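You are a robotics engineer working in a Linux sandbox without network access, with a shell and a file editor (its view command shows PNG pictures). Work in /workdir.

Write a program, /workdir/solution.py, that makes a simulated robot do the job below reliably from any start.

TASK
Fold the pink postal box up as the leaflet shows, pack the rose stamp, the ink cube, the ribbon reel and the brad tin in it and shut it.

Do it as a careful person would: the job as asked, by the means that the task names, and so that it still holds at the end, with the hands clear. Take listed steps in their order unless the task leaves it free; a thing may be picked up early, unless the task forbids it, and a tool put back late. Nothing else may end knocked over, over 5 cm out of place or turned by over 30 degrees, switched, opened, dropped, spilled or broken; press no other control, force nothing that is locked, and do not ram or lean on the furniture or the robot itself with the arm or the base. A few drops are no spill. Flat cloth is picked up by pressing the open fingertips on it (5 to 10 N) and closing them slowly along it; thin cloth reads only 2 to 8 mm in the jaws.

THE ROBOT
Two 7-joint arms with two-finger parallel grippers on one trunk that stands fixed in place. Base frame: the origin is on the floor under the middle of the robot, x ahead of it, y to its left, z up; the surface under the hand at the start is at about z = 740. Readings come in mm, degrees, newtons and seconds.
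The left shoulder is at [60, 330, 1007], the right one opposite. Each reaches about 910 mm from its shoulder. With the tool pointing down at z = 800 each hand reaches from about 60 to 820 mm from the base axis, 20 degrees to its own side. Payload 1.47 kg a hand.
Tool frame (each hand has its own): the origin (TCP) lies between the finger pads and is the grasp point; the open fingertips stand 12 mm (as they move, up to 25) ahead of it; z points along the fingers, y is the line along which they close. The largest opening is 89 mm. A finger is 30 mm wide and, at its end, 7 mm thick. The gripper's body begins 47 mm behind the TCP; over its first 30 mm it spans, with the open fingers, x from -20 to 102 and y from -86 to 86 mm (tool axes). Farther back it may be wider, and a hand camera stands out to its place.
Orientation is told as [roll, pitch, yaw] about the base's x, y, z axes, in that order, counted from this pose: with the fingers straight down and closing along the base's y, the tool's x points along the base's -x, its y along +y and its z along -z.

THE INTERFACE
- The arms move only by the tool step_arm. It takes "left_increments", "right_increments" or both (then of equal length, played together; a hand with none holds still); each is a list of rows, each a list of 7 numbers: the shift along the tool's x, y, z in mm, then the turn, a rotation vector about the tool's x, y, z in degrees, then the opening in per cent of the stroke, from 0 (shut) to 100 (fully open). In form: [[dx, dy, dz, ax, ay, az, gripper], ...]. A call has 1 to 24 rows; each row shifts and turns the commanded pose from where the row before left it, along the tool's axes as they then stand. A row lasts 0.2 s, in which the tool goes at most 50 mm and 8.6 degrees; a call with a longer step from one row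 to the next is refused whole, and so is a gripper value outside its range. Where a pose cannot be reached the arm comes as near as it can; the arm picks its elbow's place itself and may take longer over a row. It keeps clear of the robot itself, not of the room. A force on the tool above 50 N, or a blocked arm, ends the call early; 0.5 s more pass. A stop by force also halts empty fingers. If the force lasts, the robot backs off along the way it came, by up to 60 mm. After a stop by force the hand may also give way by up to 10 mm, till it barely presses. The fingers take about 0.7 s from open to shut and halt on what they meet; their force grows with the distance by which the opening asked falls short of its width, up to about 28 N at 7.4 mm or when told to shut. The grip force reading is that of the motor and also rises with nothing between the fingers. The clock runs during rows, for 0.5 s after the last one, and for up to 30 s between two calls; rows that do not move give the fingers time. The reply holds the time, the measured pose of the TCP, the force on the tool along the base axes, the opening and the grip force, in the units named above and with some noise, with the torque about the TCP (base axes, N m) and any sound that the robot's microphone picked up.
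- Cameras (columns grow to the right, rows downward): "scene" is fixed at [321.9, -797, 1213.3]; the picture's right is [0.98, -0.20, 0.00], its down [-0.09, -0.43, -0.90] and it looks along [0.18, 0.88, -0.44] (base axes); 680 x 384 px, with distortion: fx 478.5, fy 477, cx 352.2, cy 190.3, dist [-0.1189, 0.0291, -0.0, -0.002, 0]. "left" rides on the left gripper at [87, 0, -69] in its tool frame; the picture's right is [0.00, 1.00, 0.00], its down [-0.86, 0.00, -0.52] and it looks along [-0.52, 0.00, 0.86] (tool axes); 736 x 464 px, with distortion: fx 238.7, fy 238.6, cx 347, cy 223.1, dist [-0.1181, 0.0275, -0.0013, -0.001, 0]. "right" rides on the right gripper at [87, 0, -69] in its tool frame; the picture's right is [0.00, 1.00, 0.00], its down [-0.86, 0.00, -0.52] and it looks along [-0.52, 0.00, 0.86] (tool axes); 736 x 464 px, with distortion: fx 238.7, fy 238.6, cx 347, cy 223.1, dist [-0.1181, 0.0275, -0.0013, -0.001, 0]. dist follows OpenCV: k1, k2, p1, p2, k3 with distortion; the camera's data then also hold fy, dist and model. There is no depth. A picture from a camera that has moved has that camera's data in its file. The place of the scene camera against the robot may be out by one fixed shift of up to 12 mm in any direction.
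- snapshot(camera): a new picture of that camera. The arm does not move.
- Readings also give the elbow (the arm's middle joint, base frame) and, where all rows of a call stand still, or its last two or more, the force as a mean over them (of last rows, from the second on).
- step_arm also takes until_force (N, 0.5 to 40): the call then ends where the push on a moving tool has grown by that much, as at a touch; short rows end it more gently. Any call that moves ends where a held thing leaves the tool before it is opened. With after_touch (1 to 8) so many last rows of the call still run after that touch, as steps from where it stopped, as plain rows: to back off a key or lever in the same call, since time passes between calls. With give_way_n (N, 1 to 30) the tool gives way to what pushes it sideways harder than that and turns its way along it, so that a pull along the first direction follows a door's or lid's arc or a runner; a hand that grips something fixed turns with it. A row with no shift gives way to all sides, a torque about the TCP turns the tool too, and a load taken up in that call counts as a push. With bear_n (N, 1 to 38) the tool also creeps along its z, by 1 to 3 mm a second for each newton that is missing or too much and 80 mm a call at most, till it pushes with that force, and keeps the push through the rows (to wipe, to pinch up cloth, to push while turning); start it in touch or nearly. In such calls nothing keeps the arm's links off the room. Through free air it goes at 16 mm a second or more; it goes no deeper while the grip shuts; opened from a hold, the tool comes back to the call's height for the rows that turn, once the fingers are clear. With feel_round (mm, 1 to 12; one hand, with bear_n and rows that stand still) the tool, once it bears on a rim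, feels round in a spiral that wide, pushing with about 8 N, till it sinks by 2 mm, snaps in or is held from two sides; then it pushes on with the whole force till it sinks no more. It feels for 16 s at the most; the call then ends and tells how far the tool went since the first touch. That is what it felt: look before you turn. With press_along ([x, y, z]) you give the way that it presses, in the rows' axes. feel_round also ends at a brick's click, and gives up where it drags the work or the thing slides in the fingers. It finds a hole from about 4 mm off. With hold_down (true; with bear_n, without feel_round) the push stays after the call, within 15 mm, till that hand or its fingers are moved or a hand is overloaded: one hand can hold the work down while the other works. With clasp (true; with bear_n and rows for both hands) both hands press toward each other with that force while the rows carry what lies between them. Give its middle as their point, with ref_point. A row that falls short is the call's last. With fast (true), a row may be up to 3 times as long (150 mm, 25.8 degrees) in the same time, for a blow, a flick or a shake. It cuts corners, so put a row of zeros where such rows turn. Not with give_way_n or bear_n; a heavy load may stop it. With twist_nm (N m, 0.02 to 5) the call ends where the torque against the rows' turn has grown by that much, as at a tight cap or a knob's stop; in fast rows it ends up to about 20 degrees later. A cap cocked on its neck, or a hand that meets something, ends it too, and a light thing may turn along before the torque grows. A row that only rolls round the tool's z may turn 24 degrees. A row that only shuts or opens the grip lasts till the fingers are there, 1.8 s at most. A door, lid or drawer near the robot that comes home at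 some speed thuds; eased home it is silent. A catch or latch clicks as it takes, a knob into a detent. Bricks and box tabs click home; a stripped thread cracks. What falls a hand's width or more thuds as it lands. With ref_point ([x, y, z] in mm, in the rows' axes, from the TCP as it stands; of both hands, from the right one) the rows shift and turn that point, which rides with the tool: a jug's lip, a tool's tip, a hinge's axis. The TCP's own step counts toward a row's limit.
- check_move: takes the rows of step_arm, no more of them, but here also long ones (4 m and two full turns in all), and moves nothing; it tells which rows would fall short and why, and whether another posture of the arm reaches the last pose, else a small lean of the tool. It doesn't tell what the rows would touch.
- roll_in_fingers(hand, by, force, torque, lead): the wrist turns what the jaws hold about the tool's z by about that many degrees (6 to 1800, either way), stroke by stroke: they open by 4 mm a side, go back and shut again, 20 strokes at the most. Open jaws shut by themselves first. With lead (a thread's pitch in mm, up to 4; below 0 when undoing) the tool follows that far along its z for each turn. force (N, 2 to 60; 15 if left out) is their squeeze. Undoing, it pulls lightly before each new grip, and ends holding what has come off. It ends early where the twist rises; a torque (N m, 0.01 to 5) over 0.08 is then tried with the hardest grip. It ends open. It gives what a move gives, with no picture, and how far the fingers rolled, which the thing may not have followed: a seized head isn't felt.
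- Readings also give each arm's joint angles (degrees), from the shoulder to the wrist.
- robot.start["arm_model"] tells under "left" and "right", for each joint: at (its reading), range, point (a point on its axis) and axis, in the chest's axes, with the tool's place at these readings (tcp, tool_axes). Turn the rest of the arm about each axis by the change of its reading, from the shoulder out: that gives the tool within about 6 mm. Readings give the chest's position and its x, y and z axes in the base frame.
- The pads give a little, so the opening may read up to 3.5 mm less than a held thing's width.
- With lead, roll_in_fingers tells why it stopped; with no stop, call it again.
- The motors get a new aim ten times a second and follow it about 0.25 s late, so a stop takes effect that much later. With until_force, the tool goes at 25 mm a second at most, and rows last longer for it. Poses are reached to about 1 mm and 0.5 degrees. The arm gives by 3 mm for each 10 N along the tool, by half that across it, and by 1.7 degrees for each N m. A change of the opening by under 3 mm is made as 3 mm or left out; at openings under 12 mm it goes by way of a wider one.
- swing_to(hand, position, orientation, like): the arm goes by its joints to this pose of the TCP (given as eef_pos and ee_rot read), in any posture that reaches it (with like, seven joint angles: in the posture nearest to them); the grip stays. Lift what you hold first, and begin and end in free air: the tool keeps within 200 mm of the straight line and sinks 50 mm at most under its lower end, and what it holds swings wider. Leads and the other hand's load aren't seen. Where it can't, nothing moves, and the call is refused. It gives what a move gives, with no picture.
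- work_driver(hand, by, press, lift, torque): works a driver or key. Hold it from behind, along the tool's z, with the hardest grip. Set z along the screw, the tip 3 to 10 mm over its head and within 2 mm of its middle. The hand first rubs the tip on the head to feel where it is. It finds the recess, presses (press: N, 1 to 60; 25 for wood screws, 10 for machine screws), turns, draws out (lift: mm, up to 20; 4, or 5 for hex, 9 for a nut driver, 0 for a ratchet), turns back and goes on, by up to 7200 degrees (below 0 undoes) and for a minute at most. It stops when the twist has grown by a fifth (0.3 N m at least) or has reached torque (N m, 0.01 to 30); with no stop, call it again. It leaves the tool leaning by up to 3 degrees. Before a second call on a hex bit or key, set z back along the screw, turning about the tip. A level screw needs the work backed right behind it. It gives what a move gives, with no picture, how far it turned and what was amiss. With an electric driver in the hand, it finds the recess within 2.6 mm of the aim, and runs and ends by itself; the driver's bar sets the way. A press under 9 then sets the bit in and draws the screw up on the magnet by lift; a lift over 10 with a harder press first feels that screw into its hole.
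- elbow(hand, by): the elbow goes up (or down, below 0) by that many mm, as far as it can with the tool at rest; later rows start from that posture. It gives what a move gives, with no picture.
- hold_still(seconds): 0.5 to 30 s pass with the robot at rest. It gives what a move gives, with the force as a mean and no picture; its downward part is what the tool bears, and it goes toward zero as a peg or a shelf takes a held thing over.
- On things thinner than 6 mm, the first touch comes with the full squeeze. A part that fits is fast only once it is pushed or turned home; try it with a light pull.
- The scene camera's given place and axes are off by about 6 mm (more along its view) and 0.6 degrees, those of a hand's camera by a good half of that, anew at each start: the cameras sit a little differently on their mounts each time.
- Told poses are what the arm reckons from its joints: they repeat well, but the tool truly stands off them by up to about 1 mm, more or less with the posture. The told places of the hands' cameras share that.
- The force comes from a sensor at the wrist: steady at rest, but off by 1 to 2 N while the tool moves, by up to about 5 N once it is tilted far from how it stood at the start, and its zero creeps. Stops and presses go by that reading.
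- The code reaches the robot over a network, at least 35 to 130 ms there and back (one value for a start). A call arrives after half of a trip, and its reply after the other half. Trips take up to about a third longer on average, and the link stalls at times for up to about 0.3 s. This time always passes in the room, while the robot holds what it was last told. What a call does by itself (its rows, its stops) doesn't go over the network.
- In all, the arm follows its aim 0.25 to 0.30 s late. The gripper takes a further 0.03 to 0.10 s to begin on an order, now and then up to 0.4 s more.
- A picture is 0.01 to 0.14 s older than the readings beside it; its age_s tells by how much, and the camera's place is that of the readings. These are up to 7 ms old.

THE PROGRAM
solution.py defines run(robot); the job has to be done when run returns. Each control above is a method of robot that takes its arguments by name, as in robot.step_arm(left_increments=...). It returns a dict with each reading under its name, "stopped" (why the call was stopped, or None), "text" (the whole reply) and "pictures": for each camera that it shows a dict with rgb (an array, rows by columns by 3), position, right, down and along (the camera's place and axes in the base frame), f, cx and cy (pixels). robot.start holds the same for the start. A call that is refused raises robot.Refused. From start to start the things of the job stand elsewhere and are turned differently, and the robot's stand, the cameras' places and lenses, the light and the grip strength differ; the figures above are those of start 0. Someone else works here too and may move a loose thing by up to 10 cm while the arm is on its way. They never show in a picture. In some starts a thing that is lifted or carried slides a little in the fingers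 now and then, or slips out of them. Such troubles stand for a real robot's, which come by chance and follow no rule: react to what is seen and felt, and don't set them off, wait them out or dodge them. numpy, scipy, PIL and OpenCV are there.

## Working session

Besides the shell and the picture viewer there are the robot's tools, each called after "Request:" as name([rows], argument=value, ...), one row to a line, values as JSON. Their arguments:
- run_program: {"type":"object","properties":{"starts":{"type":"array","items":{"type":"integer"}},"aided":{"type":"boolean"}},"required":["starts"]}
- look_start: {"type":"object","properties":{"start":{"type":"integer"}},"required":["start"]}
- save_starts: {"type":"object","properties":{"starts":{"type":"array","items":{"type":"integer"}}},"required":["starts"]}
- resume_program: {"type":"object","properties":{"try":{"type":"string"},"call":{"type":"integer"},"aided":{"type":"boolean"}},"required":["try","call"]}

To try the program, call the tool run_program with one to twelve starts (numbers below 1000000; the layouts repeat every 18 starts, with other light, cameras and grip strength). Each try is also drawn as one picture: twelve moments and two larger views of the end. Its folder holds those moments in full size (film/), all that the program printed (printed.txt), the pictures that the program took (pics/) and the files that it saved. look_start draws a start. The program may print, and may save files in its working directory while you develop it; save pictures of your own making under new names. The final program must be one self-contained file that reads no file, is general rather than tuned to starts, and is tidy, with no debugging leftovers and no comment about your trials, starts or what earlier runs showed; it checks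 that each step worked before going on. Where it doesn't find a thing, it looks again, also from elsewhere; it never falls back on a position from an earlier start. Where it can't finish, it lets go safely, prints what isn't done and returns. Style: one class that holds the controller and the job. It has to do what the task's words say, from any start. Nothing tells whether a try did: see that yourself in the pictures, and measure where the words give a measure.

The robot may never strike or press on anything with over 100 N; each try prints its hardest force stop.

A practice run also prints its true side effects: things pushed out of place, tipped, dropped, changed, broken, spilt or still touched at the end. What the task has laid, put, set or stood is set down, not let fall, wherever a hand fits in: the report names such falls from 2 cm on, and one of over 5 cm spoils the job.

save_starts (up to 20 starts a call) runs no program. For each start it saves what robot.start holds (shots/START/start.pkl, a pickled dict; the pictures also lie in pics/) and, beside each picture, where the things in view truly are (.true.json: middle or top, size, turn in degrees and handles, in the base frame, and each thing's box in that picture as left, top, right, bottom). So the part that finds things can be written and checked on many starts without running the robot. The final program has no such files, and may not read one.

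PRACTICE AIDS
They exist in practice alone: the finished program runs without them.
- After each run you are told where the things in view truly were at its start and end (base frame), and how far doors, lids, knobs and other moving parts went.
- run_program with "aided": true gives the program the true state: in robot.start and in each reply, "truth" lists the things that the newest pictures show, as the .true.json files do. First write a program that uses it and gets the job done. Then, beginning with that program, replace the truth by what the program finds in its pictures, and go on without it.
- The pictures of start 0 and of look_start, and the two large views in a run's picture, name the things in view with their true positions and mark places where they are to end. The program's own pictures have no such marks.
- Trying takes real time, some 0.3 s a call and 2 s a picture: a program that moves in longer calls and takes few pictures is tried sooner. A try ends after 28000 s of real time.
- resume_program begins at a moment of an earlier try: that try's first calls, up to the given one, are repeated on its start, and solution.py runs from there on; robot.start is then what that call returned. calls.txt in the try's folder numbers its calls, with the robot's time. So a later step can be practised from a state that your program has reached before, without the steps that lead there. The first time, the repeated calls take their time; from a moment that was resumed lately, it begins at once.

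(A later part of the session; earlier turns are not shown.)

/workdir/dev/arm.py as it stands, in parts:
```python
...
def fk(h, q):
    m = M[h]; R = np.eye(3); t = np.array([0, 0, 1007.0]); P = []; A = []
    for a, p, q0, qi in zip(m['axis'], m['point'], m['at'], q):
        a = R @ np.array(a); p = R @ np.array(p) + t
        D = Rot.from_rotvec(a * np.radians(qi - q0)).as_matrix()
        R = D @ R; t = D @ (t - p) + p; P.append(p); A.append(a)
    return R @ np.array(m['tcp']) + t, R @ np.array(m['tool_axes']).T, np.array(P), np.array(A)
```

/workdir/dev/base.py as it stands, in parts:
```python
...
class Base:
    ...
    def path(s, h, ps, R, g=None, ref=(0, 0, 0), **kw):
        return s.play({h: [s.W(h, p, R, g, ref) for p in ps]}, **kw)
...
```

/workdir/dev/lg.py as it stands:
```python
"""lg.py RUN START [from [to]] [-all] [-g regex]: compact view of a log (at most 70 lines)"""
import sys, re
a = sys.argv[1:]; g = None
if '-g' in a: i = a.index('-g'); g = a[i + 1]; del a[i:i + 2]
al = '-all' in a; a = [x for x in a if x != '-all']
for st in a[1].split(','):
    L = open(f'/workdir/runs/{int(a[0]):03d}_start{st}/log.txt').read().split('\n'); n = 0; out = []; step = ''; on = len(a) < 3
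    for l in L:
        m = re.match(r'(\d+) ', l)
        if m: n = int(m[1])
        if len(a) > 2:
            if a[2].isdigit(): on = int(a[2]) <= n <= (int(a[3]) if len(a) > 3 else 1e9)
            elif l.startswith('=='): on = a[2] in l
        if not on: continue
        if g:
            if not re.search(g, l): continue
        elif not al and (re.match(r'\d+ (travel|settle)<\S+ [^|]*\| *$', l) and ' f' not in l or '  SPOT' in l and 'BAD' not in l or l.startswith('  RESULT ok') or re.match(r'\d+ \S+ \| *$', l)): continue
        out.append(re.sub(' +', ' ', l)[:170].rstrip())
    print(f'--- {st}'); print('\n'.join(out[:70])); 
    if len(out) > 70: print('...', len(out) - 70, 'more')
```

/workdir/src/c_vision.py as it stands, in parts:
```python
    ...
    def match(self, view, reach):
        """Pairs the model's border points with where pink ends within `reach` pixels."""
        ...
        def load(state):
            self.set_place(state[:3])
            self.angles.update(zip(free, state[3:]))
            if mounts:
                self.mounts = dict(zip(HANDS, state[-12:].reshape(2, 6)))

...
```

Request:
run_program(starts=[1,4,6,7,10,11,13,16], aided=true)

```text
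start 1: the program ran to its end; ended at 553 s after 374 calls; force stops 0; side effects: none; picture: runs/064_start1/film.png
truly, at the start (base frame, mm): pink postal box middle [442.0, 17.0, 741.0], turned -179.0 degrees; rose stamp middle [641.0, 232.0, 750.0], turned -138.0 degrees; pink postal box inside top [442.0, 16.0, 743.0], turned -179.0 degrees; ink cube middle [660.0, 6.0, 750.0], turned 48.0 degrees; ribbon reel middle [619.0, -164.0, 750.0], turned 63.0 degrees; brad tin middle [712.0, -252.0, 750.0], turned -145.0 degrees; pink postal box wall top middle [439.0, 153.0, 741.0], turned to -0.0 degrees (shut 90.0, open 0.0); pink postal box inner wall middle [438.0, 182.0, 741.0], turned to -0.0 degrees (shut 90.0, open 0.0); pink postal box front wall middle [440.0, 125.0, 741.0], turned to -0.0 degrees (shut 90.0, open 0.0); pink postal box right front ear middle [333.0, 122.0, 741.0], turned to -0.0 degrees (shut 90.0, open 0.0); pink postal box left front ear middle [547.0, 127.0, 741.0], turned to -0.0 degrees (shut 90.0, open 0.0); pink postal box lid middle [447.0, -192.0, 741.0], turned to 0.0 degrees (shut 90.0, open 0.0); pink postal box right lid wing middle [351.0, -197.0, 741.0], turned to 0.0 degrees (shut 90.0, open 0.0); pink postal box lid flap middle [450.0, -289.0, 741.0], turned to 0.0 degrees (shut 90.0, open 0.0); pink postal box right side middle [335.0, 15.0, 741.0], turned to -0.0 degrees (shut 90.0, open 0.0); pink postal box back wall middle [445.0, -90.0, 741.0], turned to -0.0 degrees (shut 90.0, open 0.0)
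truly, at the end (base frame, mm): pink postal box middle [427.0, 33.0, 741.0], turned -180.0 degrees; pink postal box wall top middle [427.0, 112.0, 793.0], turned to 90.5 degrees (shut 90.0, open 0.0); pink postal box lid flap middle [427.0, 104.0, 772.0], turned to 87.4 degrees (shut 90.0, open 0.0); pink postal box front wall middle [427.0, 115.0, 767.0], turned to 89.4 degrees (shut 90.0, open 0.0); pink postal box inner wall middle [427.0, 108.0, 767.0], turned to 88.7 degrees (shut 90.0, open 0.0); pink postal box back wall middle [428.0, -49.0, 767.0], turned to 87.5 degrees (shut 90.0, open 0.0); pink postal box lid middle [427.0, 26.0, 793.0], turned to 92.2 degrees (shut 90.0, open 0.0); pink postal box left lid wing middle [504.0, 30.0, 773.0], turned to 88.8 degrees (shut 90.0, open 0.0); pink postal box left side middle [508.0, 34.0, 767.0], turned to 91.3 degrees (shut 90.0, open 0.0); pink postal box right lid wing middle [350.0, 29.0, 773.0], turned to 89.0 degrees (shut 90.0, open 0.0); pink postal box right side middle [346.0, 33.0, 767.0], turned to 91.0 degrees (shut 90.0, open 0.0); feed table middle [454.0, 430.0, 765.0], turned -90.0 degrees; crank middle [349.0, 465.0, 750.0], turned 0.0 degrees; bridge plate middle [554.0, 460.0, 755.0], turned -90.0 degrees; postal box leaflet middle [830.0, 65.0, 873.0], turned -91.0 degrees; feed table middle [454.0, 560.0, 765.0], turned -90.0 degrees
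truly, parts that move: pink postal box wall top turns from 90 (shut) to 0 (open) degrees: -0 at the start, -0 to 94.9 on the way, 90.5 at the end; pink postal box inner wall turns from 90 (shut) to 0 (open) degrees: -0 at the start, -0 to 138.2 on the way, 88.7 at the end; pink postal box front wall turns from 90 (shut) to 0 (open) degrees: -0 at the start, -0.2 to 90.6 on the way, 89.4 at the end; pink postal box right front ear turns from 90 (shut) to 0 (open) degrees: -0 at the start, -66.2 to 156.7 on the way, 89.6 at the end; pink postal box left front ear turns from 90 (shut) to 0 (open) degrees: -0 at the start, -73.7 to 155.9 on the way, 89.6 at the end; pink postal box lid turns from 90 (shut) to 0 (open) degrees: 0 at the start, -3.7 to 92.2 on the way, 92.2 at the end; pink postal box right lid wing turns from 90 (shut) to 0 (open) degrees: 0 at the start, -0.1 to 153 on the way, 89 at the end; pink postal box lid flap turns from 90 (shut) to 0 (open) degrees: 0 at the start, -47.1 to 113.2 on the way, 87.4 at the end
The box is folded, packed and shut.
end 374 calls 553 s fw89 wt90 iw89 bw88 lid92 fl87 N91 Nw89 Nbe90 Nfe90 F91 Fw89 Fbe90 Ffe90

start 4: the program ran to its end; ended at 536 s after 334 calls; force stops 0; side effects: none; picture: runs/064_start4/film.png
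truly, at the start (base frame, mm): pink postal box middle [445.0, 161.0, 741.0], turned 151.0 degrees; rose stamp middle [710.0, 222.0, 750.0], turned 168.0 degrees; pink postal box inside top [444.0, 159.0, 743.0], turned 151.0 degrees; ink cube middle [644.0, 19.0, 750.0], turned 100.0 degrees; ribbon reel middle [652.0, -92.0, 750.0], turned 57.0 degrees; brad tin middle [558.0, -233.0, 750.0], turned 47.0 degrees; pink postal box right side middle [351.0, 212.0, 741.0], turned to -0.0 degrees (shut 90.0, open 0.0); pink postal box left lid wing middle [428.0, -72.0, 741.0], turned to 0.0 degrees (shut 90.0, open 0.0); pink postal box front wall middle [496.0, 255.0, 741.0], turned to -0.0 degrees (shut 90.0, open 0.0); pink postal box back wall middle [393.0, 66.0, 741.0], turned to -0.0 degrees (shut 90.0, open 0.0); pink postal box left side middle [539.0, 109.0, 741.0], turned to -0.0 degrees (shut 90.0, open 0.0); pink postal box wall top middle [510.0, 280.0, 741.0], turned to -0.0 degrees (shut 90.0, open 0.0); pink postal box right front ear middle [402.0, 306.0, 741.0], turned to -0.0 degrees (shut 90.0, open 0.0); pink postal box right back ear middle [300.0, 118.0, 741.0], turned to 0.0 degrees (shut 90.0, open 0.0); pink postal box lid flap middle [298.0, -109.0, 741.0], turned to 0.0 degrees (shut 90.0, open 0.0); pink postal box inner wall middle [524.0, 305.0, 741.0], turned to 0.0 degrees (shut 90.0, open 0.0)
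truly, at the end (base frame, mm): pink postal box middle [413.0, 5.0, 741.0], turned 175.0 degrees; rose stamp middle [710.0, 222.0, 750.0], turned 168.0 degrees; pink postal box inside top [413.0, 3.0, 743.0], turned 175.0 degrees; ink cube middle [644.0, 19.0, 750.0], turned 100.0 degrees; ribbon reel middle [652.0, -92.0, 750.0], turned 57.0 degrees; brad tin middle [589.0, -236.0, 750.0], turned 42.0 degrees; pink postal box left lid wing middle [474.0, -182.0, 830.0], turned to 89.8 degrees (shut 90.0, open 0.0); pink postal box lid flap middle [389.0, -268.0, 856.0], turned to -22.9 degrees (shut 90.0, open 0.0); pink postal box lid middle [397.0, -183.0, 811.0], turned to -1.7 degrees (shut 90.0, open 0.0); pink postal box wall top middle [420.0, 83.0, 793.0], turned to 87.3 degrees (shut 90.0, open 0.0); pink postal box left back ear middle [458.0, -78.0, 766.0], turned to 89.5 degrees (shut 90.0, open 0.0); postal box leaflet middle [817.0, -61.0, 873.0], turned -89.0 degrees; pink postal box left side middle [494.0, -2.0, 767.0], turned to 91.4 degrees (shut 90.0, open 0.0); pink postal box front wall middle [420.0, 86.0, 767.0], turned to 89.5 degrees (shut 90.0, open 0.0); pink postal box inner wall middle [419.0, 79.0, 768.0], turned to 91.9 degrees (shut 90.0, open 0.0); pink postal box back wall middle [404.0, -98.0, 756.0], turned to 34.3 degrees (shut 90.0, open 0.0)
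truly, parts that move: pink postal box right side turns from 90 (shut) to 0 (open) degrees: -0 at the start, -0 to 158 on the way, 91.4 at the end; pink postal box left lid wing turns from 90 (shut) to 0 (open) degrees: 0 at the start, -0.1 to 152.7 on the way, 89.8 at the end; pink postal box front wall turns from 90 (shut) to 0 (open) degrees: -0 at the start, -0.2 to 90.6 on the way, 89.5 at the end; pink postal box back wall turns from 90 (shut) to 0 (open) degrees: -0 at the start, -1.1 to 34.9 on the way, 34.3 at the end; pink postal box left side turns from 90 (shut) to 0 (open) degrees: -0 at the start, -0 to 159.4 on the way, 91.4 at the end; pink postal box wall top turns from 90 (shut) to 0 (open) degrees: -0 at the start, -0 to 94.1 on the way, 87.3 at the end; pink postal box right front ear turns from 90 (shut) to 0 (open) degrees: -0 at the start, -69 to 158.3 on the way, 89.6 at the end; pink postal box right back ear turns from 90 (shut) to 0 (open) degrees: 0 at the start, -69 to 157.5 on the way, 90.2 at the end
fold the near wing [257-334] ['!stopped in row 1 (right hand): the arm was blocked (forearm on somethi', '!stopped in row 1 (right hand): the arm was blocked (forearm on somethi', '!stopped in row 1 (right hand): the arm was blocked (forearm on somethi']
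end 334 calls 536 s fw90 wt87 iw92 bw34 lid-2 fl-23 N91 Nbe90 Nfe90 F91 Fw90 Fbe90 Ffe90

start 6: the program ran to its end; ended at 607 s after 404 calls; force stops 0; side effects: none; picture: runs/064_start6/film.png
truly, at the start (base frame, mm): pink postal box middle [559.0, 60.0, 741.0], turned 167.0 degrees; rose stamp middle [716.0, 297.0, 750.0], turned 18.0 degrees; pink postal box inside top [558.0, 59.0, 743.0], turned 167.0 degrees; ink cube middle [723.0, -28.0, 750.0], turned 26.0 degrees; ribbon reel middle [717.0, -172.0, 750.0], turned 57.0 degrees; brad tin middle [700.0, -253.0, 750.0], turned 4.0 degrees; pink postal box right front ear middle [479.0, 190.0, 741.0], turned to -0.0 degrees (shut 90.0, open 0.0); pink postal box right lid wing middle [415.0, -124.0, 741.0], turned to 0.0 degrees (shut 90.0, open 0.0); pink postal box right side middle [454.0, 85.0, 741.0], turned to -0.0 degrees (shut 90.0, open 0.0); pink postal box lid flap middle [488.0, -238.0, 741.0], turned to 0.0 degrees (shut 90.0, open 0.0); pink postal box lid middle [510.0, -143.0, 741.0], turned to 0.0 degrees (shut 90.0, open 0.0); pink postal box front wall middle [583.0, 165.0, 741.0], turned to -0.0 degrees (shut 90.0, open 0.0); pink postal box wall top middle [590.0, 193.0, 741.0], turned to -0.0 degrees (shut 90.0, open 0.0); pink postal box right back ear middle [430.0, -19.0, 741.0], turned to 0.0 degrees (shut 90.0, open 0.0); pink postal box inner wall middle [597.0, 221.0, 741.0], turned to -0.0 degrees (shut 90.0, open 0.0); pink postal box back wall middle [534.0, -44.0, 741.0], turned to -0.0 degrees (shut 90.0, open 0.0)
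truly, at the end (base frame, mm): pink postal box wall top middle [434.0, 88.0, 793.0], turned to 90.1 degrees (shut 90.0, open 0.0); pink postal box front wall middle [435.0, 91.0, 767.0], turned to 89.4 degrees (shut 90.0, open 0.0); pink postal box back wall middle [428.0, -73.0, 767.0], turned to 87.6 degrees (shut 90.0, open 0.0); pink postal box inner wall middle [434.0, 84.0, 767.0], turned to 89.1 degrees (shut 90.0, open 0.0); pink postal box lid flap middle [434.0, 80.0, 769.0], turned to 86.5 degrees (shut 90.0, open 0.0); pink postal box lid middle [431.0, 2.0, 791.0], turned to 93.2 degrees (shut 90.0, open 0.0); pink postal box left lid wing middle [509.0, 2.0, 772.0], turned to 89.2 degrees (shut 90.0, open 0.0); pink postal box left side middle [512.0, 6.0, 767.0], turned to 91.4 degrees (shut 90.0, open 0.0); pink postal box right lid wing middle [354.0, 8.0, 772.0], turned to 89.0 degrees (shut 90.0, open 0.0); pink postal box right side middle [350.0, 12.0, 767.0], turned to 89.9 degrees (shut 90.0, open 0.0); feed table middle [554.0, 430.0, 765.0], turned -90.0 degrees; crank middle [449.0, 465.0, 750.0], turned 0.0 degrees; bridge plate middle [654.0, 460.0, 755.0], turned -90.0 degrees; feed table middle [554.0, 560.0, 765.0], turned -90.0 degrees
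truly, parts that move: pink postal box right front ear turns from 90 (shut) to 0 (open) degrees: -0 at the start, -58.7 to 156.5 on the way, 89.6 at the end; pink postal box right lid wing turns from 90 (shut) to 0 (open) degrees: 0 at the start, -0.3 to 153.2 on the way, 89 at the end; pink postal box right side turns from 90 (shut) to 0 (open) degrees: -0 at the start, -0 to 154.9 on the way, 89.9 at the end; pink postal box lid flap turns from 90 (shut) to 0 (open) degrees: 0 at the start, -48.3 to 114.2 on the way, 86.5 at the end; pink postal box lid turns from 90 (shut) to 0 (open) degrees: 0 at the start, -3.4 to 93.2 on the way, 93.2 at the end; pink postal box front wall turns from 90 (shut) to 0 (open) degrees: -0 at the start, -0.2 to 90.6 on the way, 89.4 at the end; pink postal box wall top turns from 90 (shut) to 0 (open) degrees: -0 at the start, -0 to 94.9 on the way, 90.1 at the end; pink postal box right back ear turns from 90 (shut) to 0 (open) degrees: 0 at the start, -58.7 to 156.9 on the way, 89.5 at the end
shut the lid [351-404] ['!stopped in row 5 (right hand): the arm was blocked (forearm on somethi', 'ok']
The box is folded, packed and shut.
end 404 calls 606 s fw89 wt90 iw89 bw88 lid93 fl86 N90 Nw89 Nbe90 Nfe90 F91 Fw89 Fbe90 Ffe90

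start 7: the program ran to its end; ended at 420 s after 282 calls; force stops 0; side effects: kit box is still touched; picture: runs/064_start7/film.png
truly, at the start (base frame, mm): pink postal box middle [455.0, -61.0, 741.0], turned 173.0 degrees; rose stamp middle [624.0, 265.0, 750.0], turned -88.0 degrees; pink postal box inside top [455.0, -63.0, 743.0], turned 173.0 degrees; ink cube middle [641.0, -43.0, 750.0], turned 121.0 degrees; ribbon reel middle [600.0, -285.0, 750.0], turned -162.0 degrees; brad tin middle [622.0, -149.0, 750.0], turned 172.0 degrees; pink postal box inner wall middle [477.0, 102.0, 741.0], turned to -0.0 degrees (shut 90.0, open 0.0); pink postal box wall top middle [473.0, 74.0, 741.0], turned to -0.0 degrees (shut 90.0, open 0.0); pink postal box front wall middle [469.0, 45.0, 741.0], turned to -0.0 degrees (shut 90.0, open 0.0); pink postal box left lid wing middle [523.0, -285.0, 741.0], turned to 0.0 degrees (shut 90.0, open 0.0); pink postal box right front ear middle [363.0, 59.0, 741.0], turned to -0.0 degrees (shut 90.0, open 0.0); pink postal box left back ear middle [547.0, -181.0, 741.0], turned to 0.0 degrees (shut 90.0, open 0.0); pink postal box left front ear middle [575.0, 31.0, 741.0], turned to -0.0 degrees (shut 90.0, open 0.0); pink postal box lid middle [428.0, -269.0, 741.0], turned to 0.0 degrees (shut 90.0, open 0.0); pink postal box back wall middle [441.0, -168.0, 741.0], turned to -0.0 degrees (shut 90.0, open 0.0); pink postal box right side middle [349.0, -47.0, 741.0], turned to -0.0 degrees (shut 90.0, open 0.0)
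truly, at the end (base frame, mm): pink postal box middle [422.0, -6.0, 741.0], turned -178.0 degrees; rose stamp middle [624.0, 265.0, 750.0], turned -88.0 degrees; pink postal box inside top [422.0, -8.0, 743.0], turned -178.0 degrees; ink cube middle [641.0, -43.0, 750.0], turned 121.0 degrees; ribbon reel middle [600.0, -285.0, 750.0], turned -162.0 degrees; brad tin middle [648.0, -198.0, 750.0], turned 165.0 degrees; pink postal box inner wall middle [419.0, 90.0, 791.0], turned to 77.5 degrees (shut 90.0, open 0.0); pink postal box left front ear middle [471.0, 74.0, 766.0], turned to 89.1 degrees (shut 90.0, open 0.0); pink postal box back wall middle [425.0, -114.0, 741.0], turned to 0.2 degrees (shut 90.0, open 0.0); pink postal box left back ear middle [477.0, -83.0, 766.0], turned to 89.5 degrees (shut 90.0, open 0.0); pink postal box right back ear middle [372.0, -86.0, 766.0], turned to 89.9 degrees (shut 90.0, open 0.0); pink postal box wall top middle [418.0, 113.0, 779.0], turned to 40.3 degrees (shut 90.0, open 0.0); pink postal box front wall middle [419.0, 94.0, 759.0], turned to 42.4 degrees (shut 90.0, open 0.0); pink postal box left side middle [503.0, -4.0, 767.0], turned to 91.6 degrees (shut 90.0, open 0.0); pink postal box right side middle [341.0, -9.0, 767.0], turned to 91.5 degrees (shut 90.0, open 0.0); pink postal box right front ear middle [368.0, 70.0, 766.0], turned to 89.3 degrees (shut 90.0, open 0.0)
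truly, parts that move: pink postal box inner wall turns from 90 (shut) to 0 (open) degrees: -0 at the start, -0 to 138.5 on the way, 77.5 at the end; pink postal box wall top turns from 90 (shut) to 0 (open) degrees: -0 at the start, -0 to 70.1 on the way, 40.3 at the end; pink postal box front wall turns from 90 (shut) to 0 (open) degrees: -0 at the start, -0.2 to 90.6 on the way, 42.4 at the end; pink postal box left lid wing turns from 90 (shut) to 0 (open) degrees: 0 at the start, 0 to 0 on the way, 0 at the end; pink postal box right front ear turns from 90 (shut) to 0 (open) degrees: -0 at the start, -68 to 156.6 on the way, 89.3 at the end; pink postal box left back ear turns from 90 (shut) to 0 (open) degrees: 0 at the start, -73.9 to 155.8 on the way, 89.5 at the end; pink postal box left front ear turns from 90 (shut) to 0 (open) degrees: -0 at the start, -74 to 157.7 on the way, 89.1 at the end; pink postal box lid turns from 90 (shut) to 0 (open) degrees: 0 at the start, -0.3 to 0 on the way, -0.1 at the end
roll the front wall in [165-281] ['no', '!the inner wall jams', '!the inner wall jams']
Stopped: could not roll the front wall in: the inner wall jams. Not done: roll the front wall in, fold the back wall, fold the far wing, fold the near wing, fold the flap, pack the rose stamp, pack the ink cube, pack the ribbon reel, pack the brad tin, shut the lid.
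The hands may not be clear: the left hand fell short of its aim.
end 282 calls 420 s fw42 wt40 iw78 N92 Nbe90 Nfe89 F92 Fbe90 Ffe89

start 10: the program ran to its end; ended at 639 s after 434 calls; force stops 0; side effects: none; picture: runs/064_start10/film.png
truly, at the start (base frame, mm): pink postal box middle [385.0, -8.0, 741.0], turned 162.0 degrees; rose stamp middle [630.0, 85.0, 750.0], turned 173.0 degrees; pink postal box inside top [385.0, -9.0, 743.0], turned 162.0 degrees; ink cube middle [618.0, 10.0, 750.0], turned 97.0 degrees; ribbon reel middle [620.0, -51.0, 750.0], turned -3.0 degrees; brad tin middle [607.0, -281.0, 750.0], turned -19.0 degrees; pink postal box wall top middle [428.0, 122.0, 741.0], turned to -0.0 degrees (shut 90.0, open 0.0); pink postal box front wall middle [419.0, 94.0, 741.0], turned to -0.0 degrees (shut 90.0, open 0.0); pink postal box inner wall middle [437.0, 149.0, 741.0], turned to -0.0 degrees (shut 90.0, open 0.0); pink postal box left front ear middle [521.0, 61.0, 741.0], turned to -0.0 degrees (shut 90.0, open 0.0); pink postal box left lid wing middle [411.0, -240.0, 741.0], turned to 0.0 degrees (shut 90.0, open 0.0); pink postal box right front ear middle [317.0, 128.0, 741.0], turned to -0.0 degrees (shut 90.0, open 0.0); pink postal box left side middle [487.0, -41.0, 741.0], turned to -0.0 degrees (shut 90.0, open 0.0); pink postal box left back ear middle [454.0, -142.0, 741.0], turned to 0.0 degrees (shut 90.0, open 0.0); pink postal box right side middle [284.0, 26.0, 741.0], turned to -0.0 degrees (shut 90.0, open 0.0); pink postal box back wall middle [352.0, -109.0, 741.0], turned to -0.0 degrees (shut 90.0, open 0.0)
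truly, at the end (base frame, mm): pink postal box middle [405.0, 6.0, 741.0], turned 179.0 degrees; pink postal box wall top middle [406.0, 84.0, 793.0], turned to 89.6 degrees (shut 90.0, open 0.0); pink postal box front wall middle [406.0, 87.0, 767.0], turned to 89.4 degrees (shut 90.0, open 0.0); pink postal box back wall middle [403.0, -77.0, 767.0], turned to 87.5 degrees (shut 90.0, open 0.0); pink postal box lid flap middle [406.0, 76.0, 771.0], turned to 87.1 degrees (shut 90.0, open 0.0); pink postal box inner wall middle [406.0, 80.0, 767.0], turned to 89.6 degrees (shut 90.0, open 0.0); pink postal box lid middle [405.0, -2.0, 792.0], turned to 92.6 degrees (shut 90.0, open 0.0); pink postal box left lid wing middle [482.0, 0.0, 773.0], turned to 88.7 degrees (shut 90.0, open 0.0); pink postal box left side middle [486.0, 4.0, 767.0], turned to 91.3 degrees (shut 90.0, open 0.0); pink postal box right lid wing middle [327.0, 3.0, 773.0], turned to 88.5 degrees (shut 90.0, open 0.0); pink postal box right side middle [324.0, 7.0, 767.0], turned to 90.5 degrees (shut 90.0, open 0.0); feed table middle [454.0, 430.0, 765.0], turned -90.0 degrees; crank middle [349.0, 465.0, 750.0], turned 0.0 degrees; bridge plate middle [554.0, 460.0, 755.0], turned -90.0 degrees; postal box leaflet middle [798.0, -15.0, 873.0], turned -93.0 degrees; feed table middle [454.0, 560.0, 765.0], turned -90.0 degrees
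truly, parts that move: pink postal box wall top turns from 90 (shut) to 0 (open) degrees: -0 at the start, -0 to 95 on the way, 89.6 at the end; pink postal box front wall turns from 90 (shut) to 0 (open) degrees: -0 at the start, -0.2 to 90.6 on the way, 89.4 at the end; pink postal box inner wall turns from 90 (shut) to 0 (open) degrees: -0 at the start, -0 to 138.5 on the way, 89.6 at the end; pink postal box left front ear turns from 90 (shut) to 0 (open) degrees: -0 at the start, -74.2 to 156.8 on the way, 89.6 at the end; pink postal box left lid wing turns from 90 (shut) to 0 (open) degrees: 0 at the start, -0.1 to 151.7 on the way, 88.7 at the end; pink postal box right front ear turns from 90 (shut) to 0 (open) degrees: -0 at the start, -62.9 to 157.8 on the way, 89.6 at the end; pink postal box left side turns from 90 (shut) to 0 (open) degrees: -0 at the start, -0 to 159.7 on the way, 91.3 at the end; pink postal box left back ear turns from 90 (shut) to 0 (open) degrees: 0 at the start, -74.2 to 155.6 on the way, 89.5 at the end
fold the near wing [233-278] ['!stopped in row 1 (right hand): the arm was blocked (forearm on somethi', 'ok']
shut the lid [377-434] ['!stopped in row 6 (right hand): the arm was blocked (forearm on somethi', 'ok']
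The box is folded, packed and shut.
end 434 calls 638 s fw89 wt90 iw90 bw88 lid93 fl87 N90 Nw88 Nbe90 Nfe90 F91 Fw89 Fbe90 Ffe90

start 11: the program ran to its end; ended at 678 s after 449 calls; force stops 0; side effects: none; picture: runs/064_start11/film.png
truly, at the start (base frame, mm): pink postal box middle [495.0, 111.0, 741.0], turned 161.0 degrees; rose stamp middle [694.0, 225.0, 750.0], turned 69.0 degrees; pink postal box inside top [495.0, 110.0, 743.0], turned 161.0 degrees; ink cube middle [672.0, 132.0, 750.0], turned -109.0 degrees; ribbon reel middle [656.0, -81.0, 750.0], turned -6.0 degrees; brad tin middle [582.0, -296.0, 750.0], turned -64.0 degrees; pink postal box right front ear middle [430.0, 248.0, 741.0], turned to -0.0 degrees (shut 90.0, open 0.0); pink postal box right side middle [394.0, 147.0, 741.0], turned to -0.0 degrees (shut 90.0, open 0.0); pink postal box front wall middle [531.0, 213.0, 741.0], turned to -0.0 degrees (shut 90.0, open 0.0); pink postal box wall top middle [540.0, 240.0, 741.0], turned to -0.0 degrees (shut 90.0, open 0.0); pink postal box lid flap middle [394.0, -178.0, 741.0], turned to 0.0 degrees (shut 90.0, open 0.0); pink postal box inner wall middle [549.0, 267.0, 741.0], turned to -0.0 degrees (shut 90.0, open 0.0); pink postal box right back ear middle [359.0, 46.0, 741.0], turned to 0.0 degrees (shut 90.0, open 0.0); pink postal box lid middle [426.0, -86.0, 741.0], turned to 0.0 degrees (shut 90.0, open 0.0); pink postal box left lid wing middle [517.0, -121.0, 741.0], turned to 0.0 degrees (shut 90.0, open 0.0); feed table middle [504.0, 430.0, 765.0], turned -90.0 degrees
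truly, at the end (base frame, mm): pink postal box wall top middle [411.0, 84.0, 793.0], turned to 89.6 degrees (shut 90.0, open 0.0); pink postal box front wall middle [411.0, 87.0, 767.0], turned to 89.4 degrees (shut 90.0, open 0.0); pink postal box back wall middle [407.0, -77.0, 767.0], turned to 87.6 degrees (shut 90.0, open 0.0); pink postal box inner wall middle [411.0, 80.0, 767.0], turned to 89.6 degrees (shut 90.0, open 0.0); pink postal box lid flap middle [410.0, 75.0, 767.0], turned to 85.8 degrees (shut 90.0, open 0.0); pink postal box lid middle [409.0, -2.0, 790.0], turned to 93.9 degrees (shut 90.0, open 0.0); pink postal box left lid wing middle [486.0, -1.0, 771.0], turned to 89.0 degrees (shut 90.0, open 0.0); pink postal box left side middle [490.0, 3.0, 767.0], turned to 91.3 degrees (shut 90.0, open 0.0); pink postal box right lid wing middle [331.0, 3.0, 771.0], turned to 88.7 degrees (shut 90.0, open 0.0); pink postal box right side middle [327.0, 7.0, 767.0], turned to 89.9 degrees (shut 90.0, open 0.0); feed table middle [504.0, 430.0, 765.0], turned -90.0 degrees; crank middle [399.0, 465.0, 750.0], turned 0.0 degrees; bridge plate middle [604.0, 460.0, 755.0], turned -90.0 degrees; postal box leaflet middle [813.0, -45.0, 873.0], turned -91.0 degrees; feed table middle [504.0, 560.0, 765.0], turned -90.0 degrees
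truly, parts that move: pink postal box right front ear turns from 90 (shut) to 0 (open) degrees: -0 at the start, -59.1 to 156.9 on the way, 89.6 at the end; pink postal box right side turns from 90 (shut) to 0 (open) degrees: -0 at the start, -0 to 155 on the way, 89.9 at the end; pink postal box front wall turns from 90 (shut) to 0 (open) degrees: -0 at the start, -0.2 to 90.6 on the way, 89.4 at the end; pink postal box wall top turns from 90 (shut) to 0 (open) degrees: -0 at the start, -0 to 94.3 on the way, 89.6 at the end; pink postal box lid flap turns from 90 (shut) to 0 (open) degrees: 0 at the start, -48.7 to 114.1 on the way, 85.8 at the end; pink postal box inner wall turns from 90 (shut) to 0 (open) degrees: -0 at the start, -0 to 139.3 on the way, 89.6 at the end; pink postal box right back ear turns from 90 (shut) to 0 (open) degrees: 0 at the start, -59 to 156.4 on the way, 89.5 at the end; pink postal box lid turns from 90 (shut) to 0 (open) degrees: 0 at the start, -4.9 to 93.9 on the way, 93.9 at the end
pack the rose stamp [279-309] ['!stopped in row 12 (left hand): the held thing left the tool; the comma', 'ok']
pack the ink cube [309-358] ['!stopped in row 2 (right hand): the held thing left the tool; the comma', 'ok']
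shut the lid [396-449] ['!stopped in row 6 (right hand): the arm was blocked (forearm on somethi', 'ok']
The box is folded, packed and shut.
end 449 calls 678 s fw89 wt90 iw90 bw88 lid94 fl86 N90 Nw89 Nbe90 Nfe90 F91 Fw89 Fbe90 Ffe90

start 13: the program ran to its end; ended at 512 s after 341 calls; force stops 0; side effects: none; picture: runs/064_start13/film.png
truly, at the start (base frame, mm): pink postal box middle [378.0, 16.0, 741.0], turned 165.0 degrees; rose stamp middle [567.0, 213.0, 750.0], turned -48.0 degrees; pink postal box inside top [378.0, 14.0, 743.0], turned 165.0 degrees; ink cube middle [574.0, -80.0, 750.0], turned -49.0 degrees; ribbon reel middle [499.0, -181.0, 750.0], turned 108.0 degrees; brad tin middle [517.0, -307.0, 750.0], turned 70.0 degrees; pink postal box left lid wing middle [415.0, -215.0, 741.0], turned to 0.0 degrees (shut 90.0, open 0.0); pink postal box lid flap middle [297.0, -280.0, 741.0], turned to 0.0 degrees (shut 90.0, open 0.0); pink postal box left back ear middle [453.0, -116.0, 741.0], turned to 0.0 degrees (shut 90.0, open 0.0); pink postal box front wall middle [407.0, 119.0, 741.0], turned to -0.0 degrees (shut 90.0, open 0.0); pink postal box wall top middle [415.0, 147.0, 741.0], turned to -0.0 degrees (shut 90.0, open 0.0); pink postal box inner wall middle [422.0, 174.0, 741.0], turned to -0.0 degrees (shut 90.0, open 0.0); pink postal box left front ear middle [510.0, 91.0, 741.0], turned to -0.0 degrees (shut 90.0, open 0.0); pink postal box lid middle [323.0, -186.0, 741.0], turned to 0.0 degrees (shut 90.0, open 0.0); pink postal box left side middle [482.0, -13.0, 741.0], turned to -0.0 degrees (shut 90.0, open 0.0); pink postal box right front ear middle [304.0, 148.0, 741.0], turned to -0.0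 degrees (shut 90.0, open 0.0)
truly, at the end (base frame, mm): pink postal box middle [408.0, 19.0, 741.0], turned 179.0 degrees; rose stamp middle [567.0, 213.0, 750.0], turned -48.0 degrees; pink postal box inside top [408.0, 18.0, 743.0], turned 179.0 degrees; ink cube middle [613.0, -106.0, 750.0], turned -47.0 degrees; ribbon reel middle [602.0, -190.0, 750.0], turned 106.0 degrees; brad tin middle [517.0, -307.0, 750.0], turned 70.0 degrees; pink postal box left lid wing middle [482.0, -163.0, 828.0], turned to 89.3 degrees (shut 90.0, open 0.0); pink postal box lid flap middle [404.0, -256.0, 853.0], turned to -24.0 degrees (shut 90.0, open 0.0); postal box leaflet middle [779.0, -90.0, 873.0], turned -88.0 degrees; pink postal box lid middle [405.0, -170.0, 810.0], turned to -1.8 degrees (shut 90.0, open 0.0); pink postal box wall top middle [409.0, 98.0, 793.0], turned to 87.3 degrees (shut 90.0, open 0.0); pink postal box left back ear middle [459.0, -59.0, 766.0], turned to 90.2 degrees (shut 90.0, open 0.0); pink postal box left side middle [489.0, 18.0, 767.0], turned to 91.4 degrees (shut 90.0, open 0.0); pink postal box front wall middle [409.0, 101.0, 767.0], turned to 89.5 degrees (shut 90.0, open 0.0); pink postal box inner wall middle [409.0, 94.0, 768.0], turned to 91.9 degrees (shut 90.0, open 0.0); pink postal box back wall middle [406.0, -84.0, 756.0], turned to 33.5 degrees (shut 90.0, open 0.0)
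truly, parts that move: pink postal box left lid wing turns from 90 (shut) to 0 (open) degrees: 0 at the start, 0 to 152 on the way, 89.3 at the end; pink postal box lid flap turns from 90 (shut) to 0 (open) degrees: 0 at the start, -45.3 to 2.4 on the way, -24 at the end; pink postal box left back ear turns from 90 (shut) to 0 (open) degrees: 0 at the start, -74.7 to 157 on the way, 90.2 at the end; pink postal box front wall turns from 90 (shut) to 0 (open) degrees: -0 at the start, -0.2 to 90.6 on the way, 89.5 at the end; pink postal box wall top turns from 90 (shut) to 0 (open) degrees: -0 at the start, -0 to 94.1 on the way, 87.3 at the end; pink postal box inner wall turns from 90 (shut) to 0 (open) degrees: -0 at the start, -0 to 138.9 on the way, 91.9 at the end; pink postal box left front ear turns from 90 (shut) to 0 (open) degrees: -0 at the start, -74.7 to 155.2 on the way, 89.6 at the end; pink postal box lid turns from 90 (shut) to 0 (open) degrees: 0 at the start, -3.8 to 10.7 on the way, -1.8 at the end
fold the near wing [264-341] ['!stopped in row 2 (right hand): the arm was blocked (forearm on somethi', '!stopped in row 1 (right hand): the arm was blocked (forearm on somethi', '!stopped in row 1 (right hand): the arm was blocked (forearm on somethi']
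end 341 calls 512 s fw90 wt87 iw92 bw34 lid-2 fl-24 N91 Nbe91 Nfe90 F91 Fw89 Fbe90 Ffe90

start 16: the program ran to its end; ended at 370 s after 257 calls; force stops 2, the hardest at 50 N; side effects: none; picture: runs/064_start16/film.png
truly, at the start (base frame, mm): pink postal box middle [466.0, -192.0, 741.0], turned -157.0 degrees; rose stamp middle [656.0, 136.0, 750.0], turned 93.0 degrees; pink postal box inside top [467.0, -194.0, 743.0], turned -157.0 degrees; ink cube middle [639.0, -13.0, 750.0], turned 67.0 degrees; ribbon reel middle [631.0, -81.0, 750.0], turned -80.0 degrees; brad tin middle [651.0, -287.0, 750.0], turned -55.0 degrees; pink postal box back wall middle [509.0, -291.0, 741.0], turned to -0.0 degrees (shut 90.0, open 0.0); pink postal box right back ear middle [410.0, -333.0, 741.0], turned to 0.0 degrees (shut 90.0, open 0.0); pink postal box right side middle [368.0, -235.0, 741.0], turned to -0.0 degrees (shut 90.0, open 0.0); pink postal box lid middle [549.0, -384.0, 741.0], turned to 0.0 degrees (shut 90.0, open 0.0); pink postal box right lid wing middle [462.0, -426.0, 741.0], turned to 0.0 degrees (shut 90.0, open 0.0); pink postal box left back ear middle [607.0, -248.0, 741.0], turned to 0.0 degrees (shut 90.0, open 0.0); pink postal box left side middle [564.0, -150.0, 741.0], turned to -0.0 degrees (shut 90.0, open 0.0); pink postal box front wall middle [423.0, -94.0, 741.0], turned to -0.0 degrees (shut 90.0, open 0.0); pink postal box right front ear middle [325.0, -136.0, 741.0], turned to -0.0 degrees (shut 90.0, open 0.0); pink postal box left lid wing middle [639.0, -349.0, 741.0], turned to 0.0 degrees (shut 90.0, open 0.0)
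truly, at the end (base frame, mm): pink postal box middle [478.0, -182.0, 741.0], turned -151.0 degrees; rose stamp middle [656.0, 136.0, 750.0], turned 93.0 degrees; pink postal box inside top [479.0, -184.0, 743.0], turned -151.0 degrees; ink cube middle [639.0, -13.0, 750.0], turned 67.0 degrees; ribbon reel middle [631.0, -81.0, 750.0], turned -80.0 degrees; brad tin middle [363.0, -380.0, 750.0], turned -59.0 degrees; pink postal box left side middle [572.0, -130.0, 742.0], turned to 0.3 degrees (shut 90.0, open 0.0); pink postal box left back ear middle [624.0, -223.0, 742.0], turned to 0.3 degrees (shut 90.0, open 0.0); postal box leaflet middle [826.0, -168.0, 873.0], turned -93.0 degrees; pink postal box left front ear middle [519.0, -36.0, 742.0], turned to 0.2 degrees (shut 90.0, open 0.0); pink postal box back wall middle [530.0, -276.0, 741.0], turned to 0.0 degrees (shut 90.0, open 0.0); pink postal box right side middle [406.0, -222.0, 767.0], turned to 88.9 degrees (shut 90.0, open 0.0); pink postal box front wall middle [426.0, -89.0, 742.0], turned to 0.3 degrees (shut 90.0, open 0.0); feed table middle [454.0, 330.0, 765.0], turned -90.0 degrees; pink postal box left lid wing middle [666.0, -321.0, 742.0], turned to 0.0 degrees (shut 90.0, open 0.0); pink postal box right back ear middle [445.0, -319.0, 767.0], turned to -28.3 degrees (shut 90.0, open 0.0)
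truly, parts that move: pink postal box back wall turns from 90 (shut) to 0 (open) degrees: -0 at the start, -0 to 0.2 on the way, 0 at the end; pink postal box right back ear turns from 90 (shut) to 0 (open) degrees: 0 at the start, -58.7 to 0 on the way, -28.3 at the end; pink postal box right side turns from 90 (shut) to 0 (open) degrees: -0 at the start, -0 to 154.9 on the way, 88.9 at the end; pink postal box lid turns from 90 (shut) to 0 (open) degrees: 0 at the start, 0 to 0 on the way, -0 at the end; pink postal box right lid wing turns from 90 (shut) to 0 (open) degrees: 0 at the start, 0 to 0 on the way, 0 at the end; pink postal box left back ear turns from 90 (shut) to 0 (open) degrees: 0 at the start, 0 to 0.3 on the way, 0.3 at the end; pink postal box left side turns from 90 (shut) to 0 (open) degrees: -0 at the start, -0 to 0.3 on the way, 0.3 at the end; pink postal box front wall turns from 90 (shut) to 0 (open) degrees: -0 at the start, -0 to 0.6 on the way, 0.3 at the end
fold the near side wall [18-151] ['!stopped in row 6 (left hand): the force on the tool passed its limit a', '!stopped in row 5 (left hand): the force on the tool passed its limit a', 'ok']
draw the blank within reach [151-257] ['!the right hand fell short of its aim', '!the right hand fell short of its aim', '!the right hand fell short of its aim']
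end 257 calls 370 s N89 Nbe-28 Nfe-28
```

```bash
cd /workdir; python3 dev/lg.py 64 4 255 275 -all; grep -h "forearm" runs/064_start{4,6,10}/calls.txt | head -5; sed -n 1,3p runs/064_start4/calls.txt | cut -c1-200; awk '$1>=254 && $1<=264' runs/064_start4/joints.txt
```

```text
--- 4
255 travel<look_at_lid:1235 F-2.1,79.6,19.3 f-1,1,7 g10 |
 LOOK 257 cover 0.92 cpu 1.0 err [-0.5 -0.5 -0.2] bw36 Fw89 fl-25(-2)
 RESULT ok
== fold the near wing call 257
258 hold_front:1005 F-2.1,79.6,19.5 f2,-0,3 g10 | @414,5,-4,0
259 travel<fold_wing:1250 F-2.0,79.4,19.5 f-1,0,4 g10 K-119.9,-316.4,156.7 g50 |
260 travel<fold_wing:1250 |
261 fold_wing:1251 F-1.7,79.2,19.5 f0,1,2 g10 K-120.1,-318.2,154.1 g50 | STOP in row 1 (right hand): the arm was blocked (forearm on something outside
 SNAG stopped in row 1 (right hand): the arm was blocked (forearm on something outside); the commanded pose is now the measured one
 BACKOFF
262 grip<back_off:1357 F-1.7,79.2,19.5 g10 K-120.4,-327.0,159.7 g89 |
263 withdraw<back_off:1358 K-120.4,-402.0,209.1 g89 | bw35
264 let_go:1012 |
265 grip<let_go:1013 F-1.7,79.2,19.7 g32 | wt90
266 withdraw<let_go:1014 F-2.6,78.6,119.1 g32 |
267 travel<park:374 F-66.0,393.3,265.6 |
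268 travel<park:374 |
269 travel<park:374 K-6.0,-403.9,264.9 |
270 travel<park:374 |
271 travel<view_from:723 F41.3,189.8,268.3 K68.0,-189.3,268.9 |
272 travel<view_from:723 |
275 travel<view_from:723 F162.6,159.4,269.0 K184.2,-139.8,269.2 |
1 1.3 s swing_to
2 2.6 s swing_to
3 3.9 s step_arm
254 408 travel<look_at_lid:1235 [88, 22, -53, 134, 30, 36, 8] [-120, 31, 143, 134, -19, 72, -52]
255 409 travel<look_at_lid:1235 [88, 22, -53, 134, 30, 36, 8] [-120, 31, 143, 134, -19, 72, -52]
258 412 hold_front:1005 [89, 21, -53, 135, 29, 36, 9] [-120, 31, 143, 134, -19, 72, -52]
259 416 travel<fold_wing:1250 [89, 21, -53, 135, 29, 36, 9] [-160, 54, 111, 163, 4, 70, -22]
260 417 travel<fold_wing:1250 [89, 21, -53, 135, 29, 36, 9] [-160, 54, 111, 163, 4, 70, -22]
261 418 fold_wing:1251 [89, 21, -53, 134, 29, 36, 9] [-149, 102, 94, 160, -36, 85, 19]
262 420 grip<back_off:1357 [89, 21, -53, 134, 29, 36, 9] [-149, 101, 94, 160, -36, 85, 19]
263 423 withdraw<back_off:1358 [89, 21, -53, 134, 29, 36, 9] [-146, 97, 104, 146, -25, 94, 15]
264 424 let_go:1012 [89, 21, -53, 134, 29, 36, 9] [-146, 97, 104, 146, -25, 94, 15]
```

```bash
cd /workdir; python3 dev/lg.py 64 6 351 380 -all;  awk '$1>=351 && $1<=366' runs/064_start6/joints.txt
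```

```text
--- 6
352 travel<shut:1316 F-0.4,165.1,104.6 K0.0,-370.0,128.5 |
353 travel<shut:1316 |
 LOOK 355 cover 0.92 cpu 0.4 err [-2. -1.4 -0.3] bw30
356 shut:1319 F0.0,98.2,34.4 K0.3,-344.8,89.8 | STOP in row 5 (right hand): the arm was blocked (forearm on something outside
 SNAG stopped in row 5 (right hand): the arm was blocked (forearm on something outside); the commanded pose is now the measured one
 BACKOFF
358 withdraw<back_off:1358 K0.3,-418.8,141.3 |
359 withdraw<back_off:1358 F0.3,167.5,91.8 |
360 travel<park:374 F-64.8,398.3,266.0 |
361 travel<park:374 |
362 travel<park:374 K-32.9,-400.7,265.6 |
363 travel<park:374 |
364 travel<view_from:723 F34.3,192.3,269.9 K48.0,-188.2,269.4 |
365 travel<view_from:723 |
368 travel<view_from:723 F154.0,156.8,268.7 K167.8,-142.7,268.7 |
369 travel<view_from:723 |
 LOOK 371 cover 0.78 cpu 6.5 err [-1.7 1.6 -0.1] bw27(-2) lid1(+2) Fw90(+1) fl61(-4) Nw90(+0)
372 travel<shut:1316 F0.4,162.6,104.4 K0.6,-370.0,127.7 |
373 travel<shut:1316 |
 LOOK 375 cover 0.93 cpu 0.4 err [-1.8 -1.2 -0.4] bw30
376 shut:1319 F0.3,88.1,35.0 K0.2,-262.5,52.9 |
378 shut:1321 K0.3,-63.5,103.9 f-0,-2,2 | bw90 lid19
380 shut:1324 F0.3,88.7,35.3 f0,2,0 K0.0,-75.0,71.8 f0,-2,1 g83 | iw89 lid27
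352 544 travel<shut:1316 [138, -4, -139, 142, 60, 58, -47] [-112, 84, 102, 137, -51, 79, 27]
353 545 travel<shut:1316 [138, -4, -139, 142, 60, 58, -47] [-112, 84, 102, 137, -51, 79, 27]
356 548 shut:1319 [149, -21, -137, 140, 67, 39, -53] [-115, 96, 86, 134, -44, 73, 13]
358 550 withdraw<back_off:1358 [149, -21, -137, 140, 67, 39, -53] [-116, 93, 94, 124, -36, 84, 10]
359 552 withdraw<back_off:1358 [137, -7, -138, 141, 59, 56, -48] [-116, 93, 94, 124, -36, 84, 10]
360 554 travel<park:374 [128, 36, -149, 133, 18, 79, -30] [-116, 93, 94, 124, -36, 84, 10]
361 555 travel<park:374 [128, 36, -149, 133, 17, 79, -30] [-116, 93, 94, 124, -36, 84, 10]
362 558 travel<park:374 [128, 36, -149, 133, 17, 79, -30] [-114, 60, 131, 131, -41, 96, 30]
363 558 travel<park:374 [128, 36, -149, 133, 17, 79, -30] [-114, 60, 131, 131, -41, 96, 30]
364 562 travel<view_from:723 [150, 13, -136, 115, 10, 74, -79] [-63, 54, 114, 111, -48, 96, -32]
365 563 travel<view_from:723 [150, 13, -136, 115, 10, 74, -79] [-63, 54, 114, 111, -48, 96, -32]
```

```bash
cd /workdir; cat dev/arm.py; python3 - <<'EOF'
import pickle
s=pickle.load(open('/workdir/shots/0/start.pkl','rb')) if __import__('os').path.exists('/workdir/shots/0/start.pkl') else None
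print(s['arm_model']['right'] if s else None)
EOF
ls shots | head -30
```

```text
import numpy as np, pickle
from scipy.spatial.transform import Rotation as Rot
M = pickle.load(open('/workdir/shots/0/start.pkl','rb'))['arm_model']
def fk(h, q):
    m = M[h]; R = np.eye(3); t = np.array([0, 0, 1007.0]); P = []; A = []
    for a, p, q0, qi in zip(m['axis'], m['point'], m['at'], q):
        a = R @ np.array(a); p = R @ np.array(p) + t
        D = Rot.from_rotvec(a * np.radians(qi - q0)).as_matrix()
        R = D @ R; t = D @ (t - p) + p; P.append(p); A.append(a)
    return R @ np.array(m['tcp']) + t, R @ np.array(m['tool_axes']).T, np.array(P), np.array(A)
{'at': [83.33, -18.35, -49.79, 115.3, -14.25, 77.19, -141.75], 'range': [[-175.0, 175.0], [-116.0, 118.0], [-175.0, 175.0], [-3.0, 181.0], [-175.0, 175.0], [-95.0, 178.0], [-175.0, 175.0]], 'point': [[60.0, -330.0, 0.0], [60.0, -330.0, 0.0], [49.3, -421.6, 278.1], [92.8, -394.3, 288.8], [380.0, -192.2, 286.0], [380.0, -192.2, 286.0], [439.7, -145.2, 189.0]], 'axis': [[0.0, 0.0, 1.0], [-0.9932, 0.1162, 0.0], [-0.0366, -0.3127, 0.9492], [-0.5571, 0.7949, 0.2404], [0.7657, 0.6037, -0.2219], [-0.6191, 0.7853, 0.0003], [-0.0003, 0.0002, -1.0]], 'slides': [False, False, False, False, False, False, False], 'tcp': [439.6, -145.1, 39.2], 'tool_axes': [[-1.0, 0.0001, 0.0003], [0.0001, 1.0, 0.0002], [-0.0003, 0.0002, -1.0]]}
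0
1
10
11
12
13
14
15
16
17
2
3
4
5
6
7
8
9
```

```bash
cd /workdir; cat > dev/el.py <<'EOF'
"""el.py RUN[,RUN] [limit]: calls at which an elbow was low or a joint near its limit"""
import sys, glob, re; sys.path.insert(0, '/workdir/dev')
from arm import *
lim = float(sys.argv[2]) if len(sys.argv) > 2 else 900
for r in sys.argv[1].split(','):
  for d in sorted(glob.glob(f'/workdir/runs/{int(r):03d}_start*')):
    low = {}
    for l in open(d + '/joints.txt'):
        m = re.match(r'(\d+) (\d+) (\S*) (\[.*?\]) (\[.*?\])', l)
        for h, q in (('left', eval(m[4])), ('right', eval(m[5]))):
            P = fk(h, q)[2]; k = (h[0], m[3].split('<')[-1].split(':')[0])
            if P[3][2] < lim and P[3][2] < low.get(k, (1e9,))[0]: low[k] = (round(P[3][2]), int(m[1]), round(P[4][2]))
    print(d[-11:], ' '.join(f'{k[0]}:{k[1]}={v}' for k, v in low.items()))
EOF
python3 dev/el.py 64,62 960; python3 - <<'EOF'
import sys; sys.path.insert(0,'/workdir/dev')
from arm import *
np.set_printoptions(suppress=True,precision=0)
for q in ([-160, 54, 111, 163, 4, 70, -22],[-149, 102, 94, 160, -36, 85, 19],[-112, 84, 102, 137, -51, 79, 27],[-115, 96, 86, 134, -44, 73, 13]):
    t,R,P,A=fk('right',q); print(q,t,'elbow',P[3],'wrist',P[4],P[6])
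EOF
grep -v "^left_\|^right_\|^chest" runs/064_start4/printed.txt | head
```

```text
/064_start1 
064_start10 r:back_off=(957, 241, 1011) r:let_go=(957, 242, 1011) r:park=(957, 245, 1011) r:fold_flap=(957, 282, 941)
064_start11 r:fold_flap=(957, 269, 941)
064_start13 r:fold_wing=(943, 324, 1015) r:back_off=(943, 325, 1015)
064_start16 
/064_start4 r:fold_wing=(949, 317, 1021) r:back_off=(949, 318, 1021)
/064_start6 
/064_start7 
062_start17 r:fold_wing=(944, 312, 1020) r:back_off=(944, 313, 1020) r:let_go=(954, 315, 1073) r:park=(954, 318, 1073)
/062_start2 r:fold_wing=(959, 250, 1017)
/062_start3 l:fold_wing=(873, 261, 1031) l:back_off=(873, 262, 1031) r:shut=(954, 398, 918) r:press=(954, 399, 918)
/062_start9 
[-160, 54, 111, 163, 4, 70, -22] [ 273. -322.  910.] elbow [-136. -453. 1194.] wrist [ 186. -509. 1066.] [ 262. -448.  990.]
[-149, 102, 94, 160, -36, 85, 19] [ 271. -324.  909.] elbow [-159. -523.  950.] wrist [ 183. -538. 1024.] [ 262. -449.  991.]
[-112, 84, 102, 137, -51, 79, 27] [ 415. -388.  892.] elbow [  -1. -618. 1049.] wrist [ 338. -537. 1088.] [ 410. -462. 1022.]
[-115, 96, 86, 134, -44, 73, 13] [ 417. -366.  846.] elbow [ -16. -616.  973.] wrist [ 333. -576.  971.] [ 411. -490.  931.]
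fold the near wing [257-334] ['!stopped in row 1 (right hand): the arm was blocked (forearm on somethi', '!stopped in row 1 (right hand): the arm was blocked (forearm on somethi', '!stopped in row 1 (right hand): the arm was blocked (forearm on somethi']
end 334 calls 536 s fw90 wt87 iw92 bw34 lid-2 fl-23 N91 Nbe90 Nfe90 F91 Fw90 Fbe90 Ffe90
```

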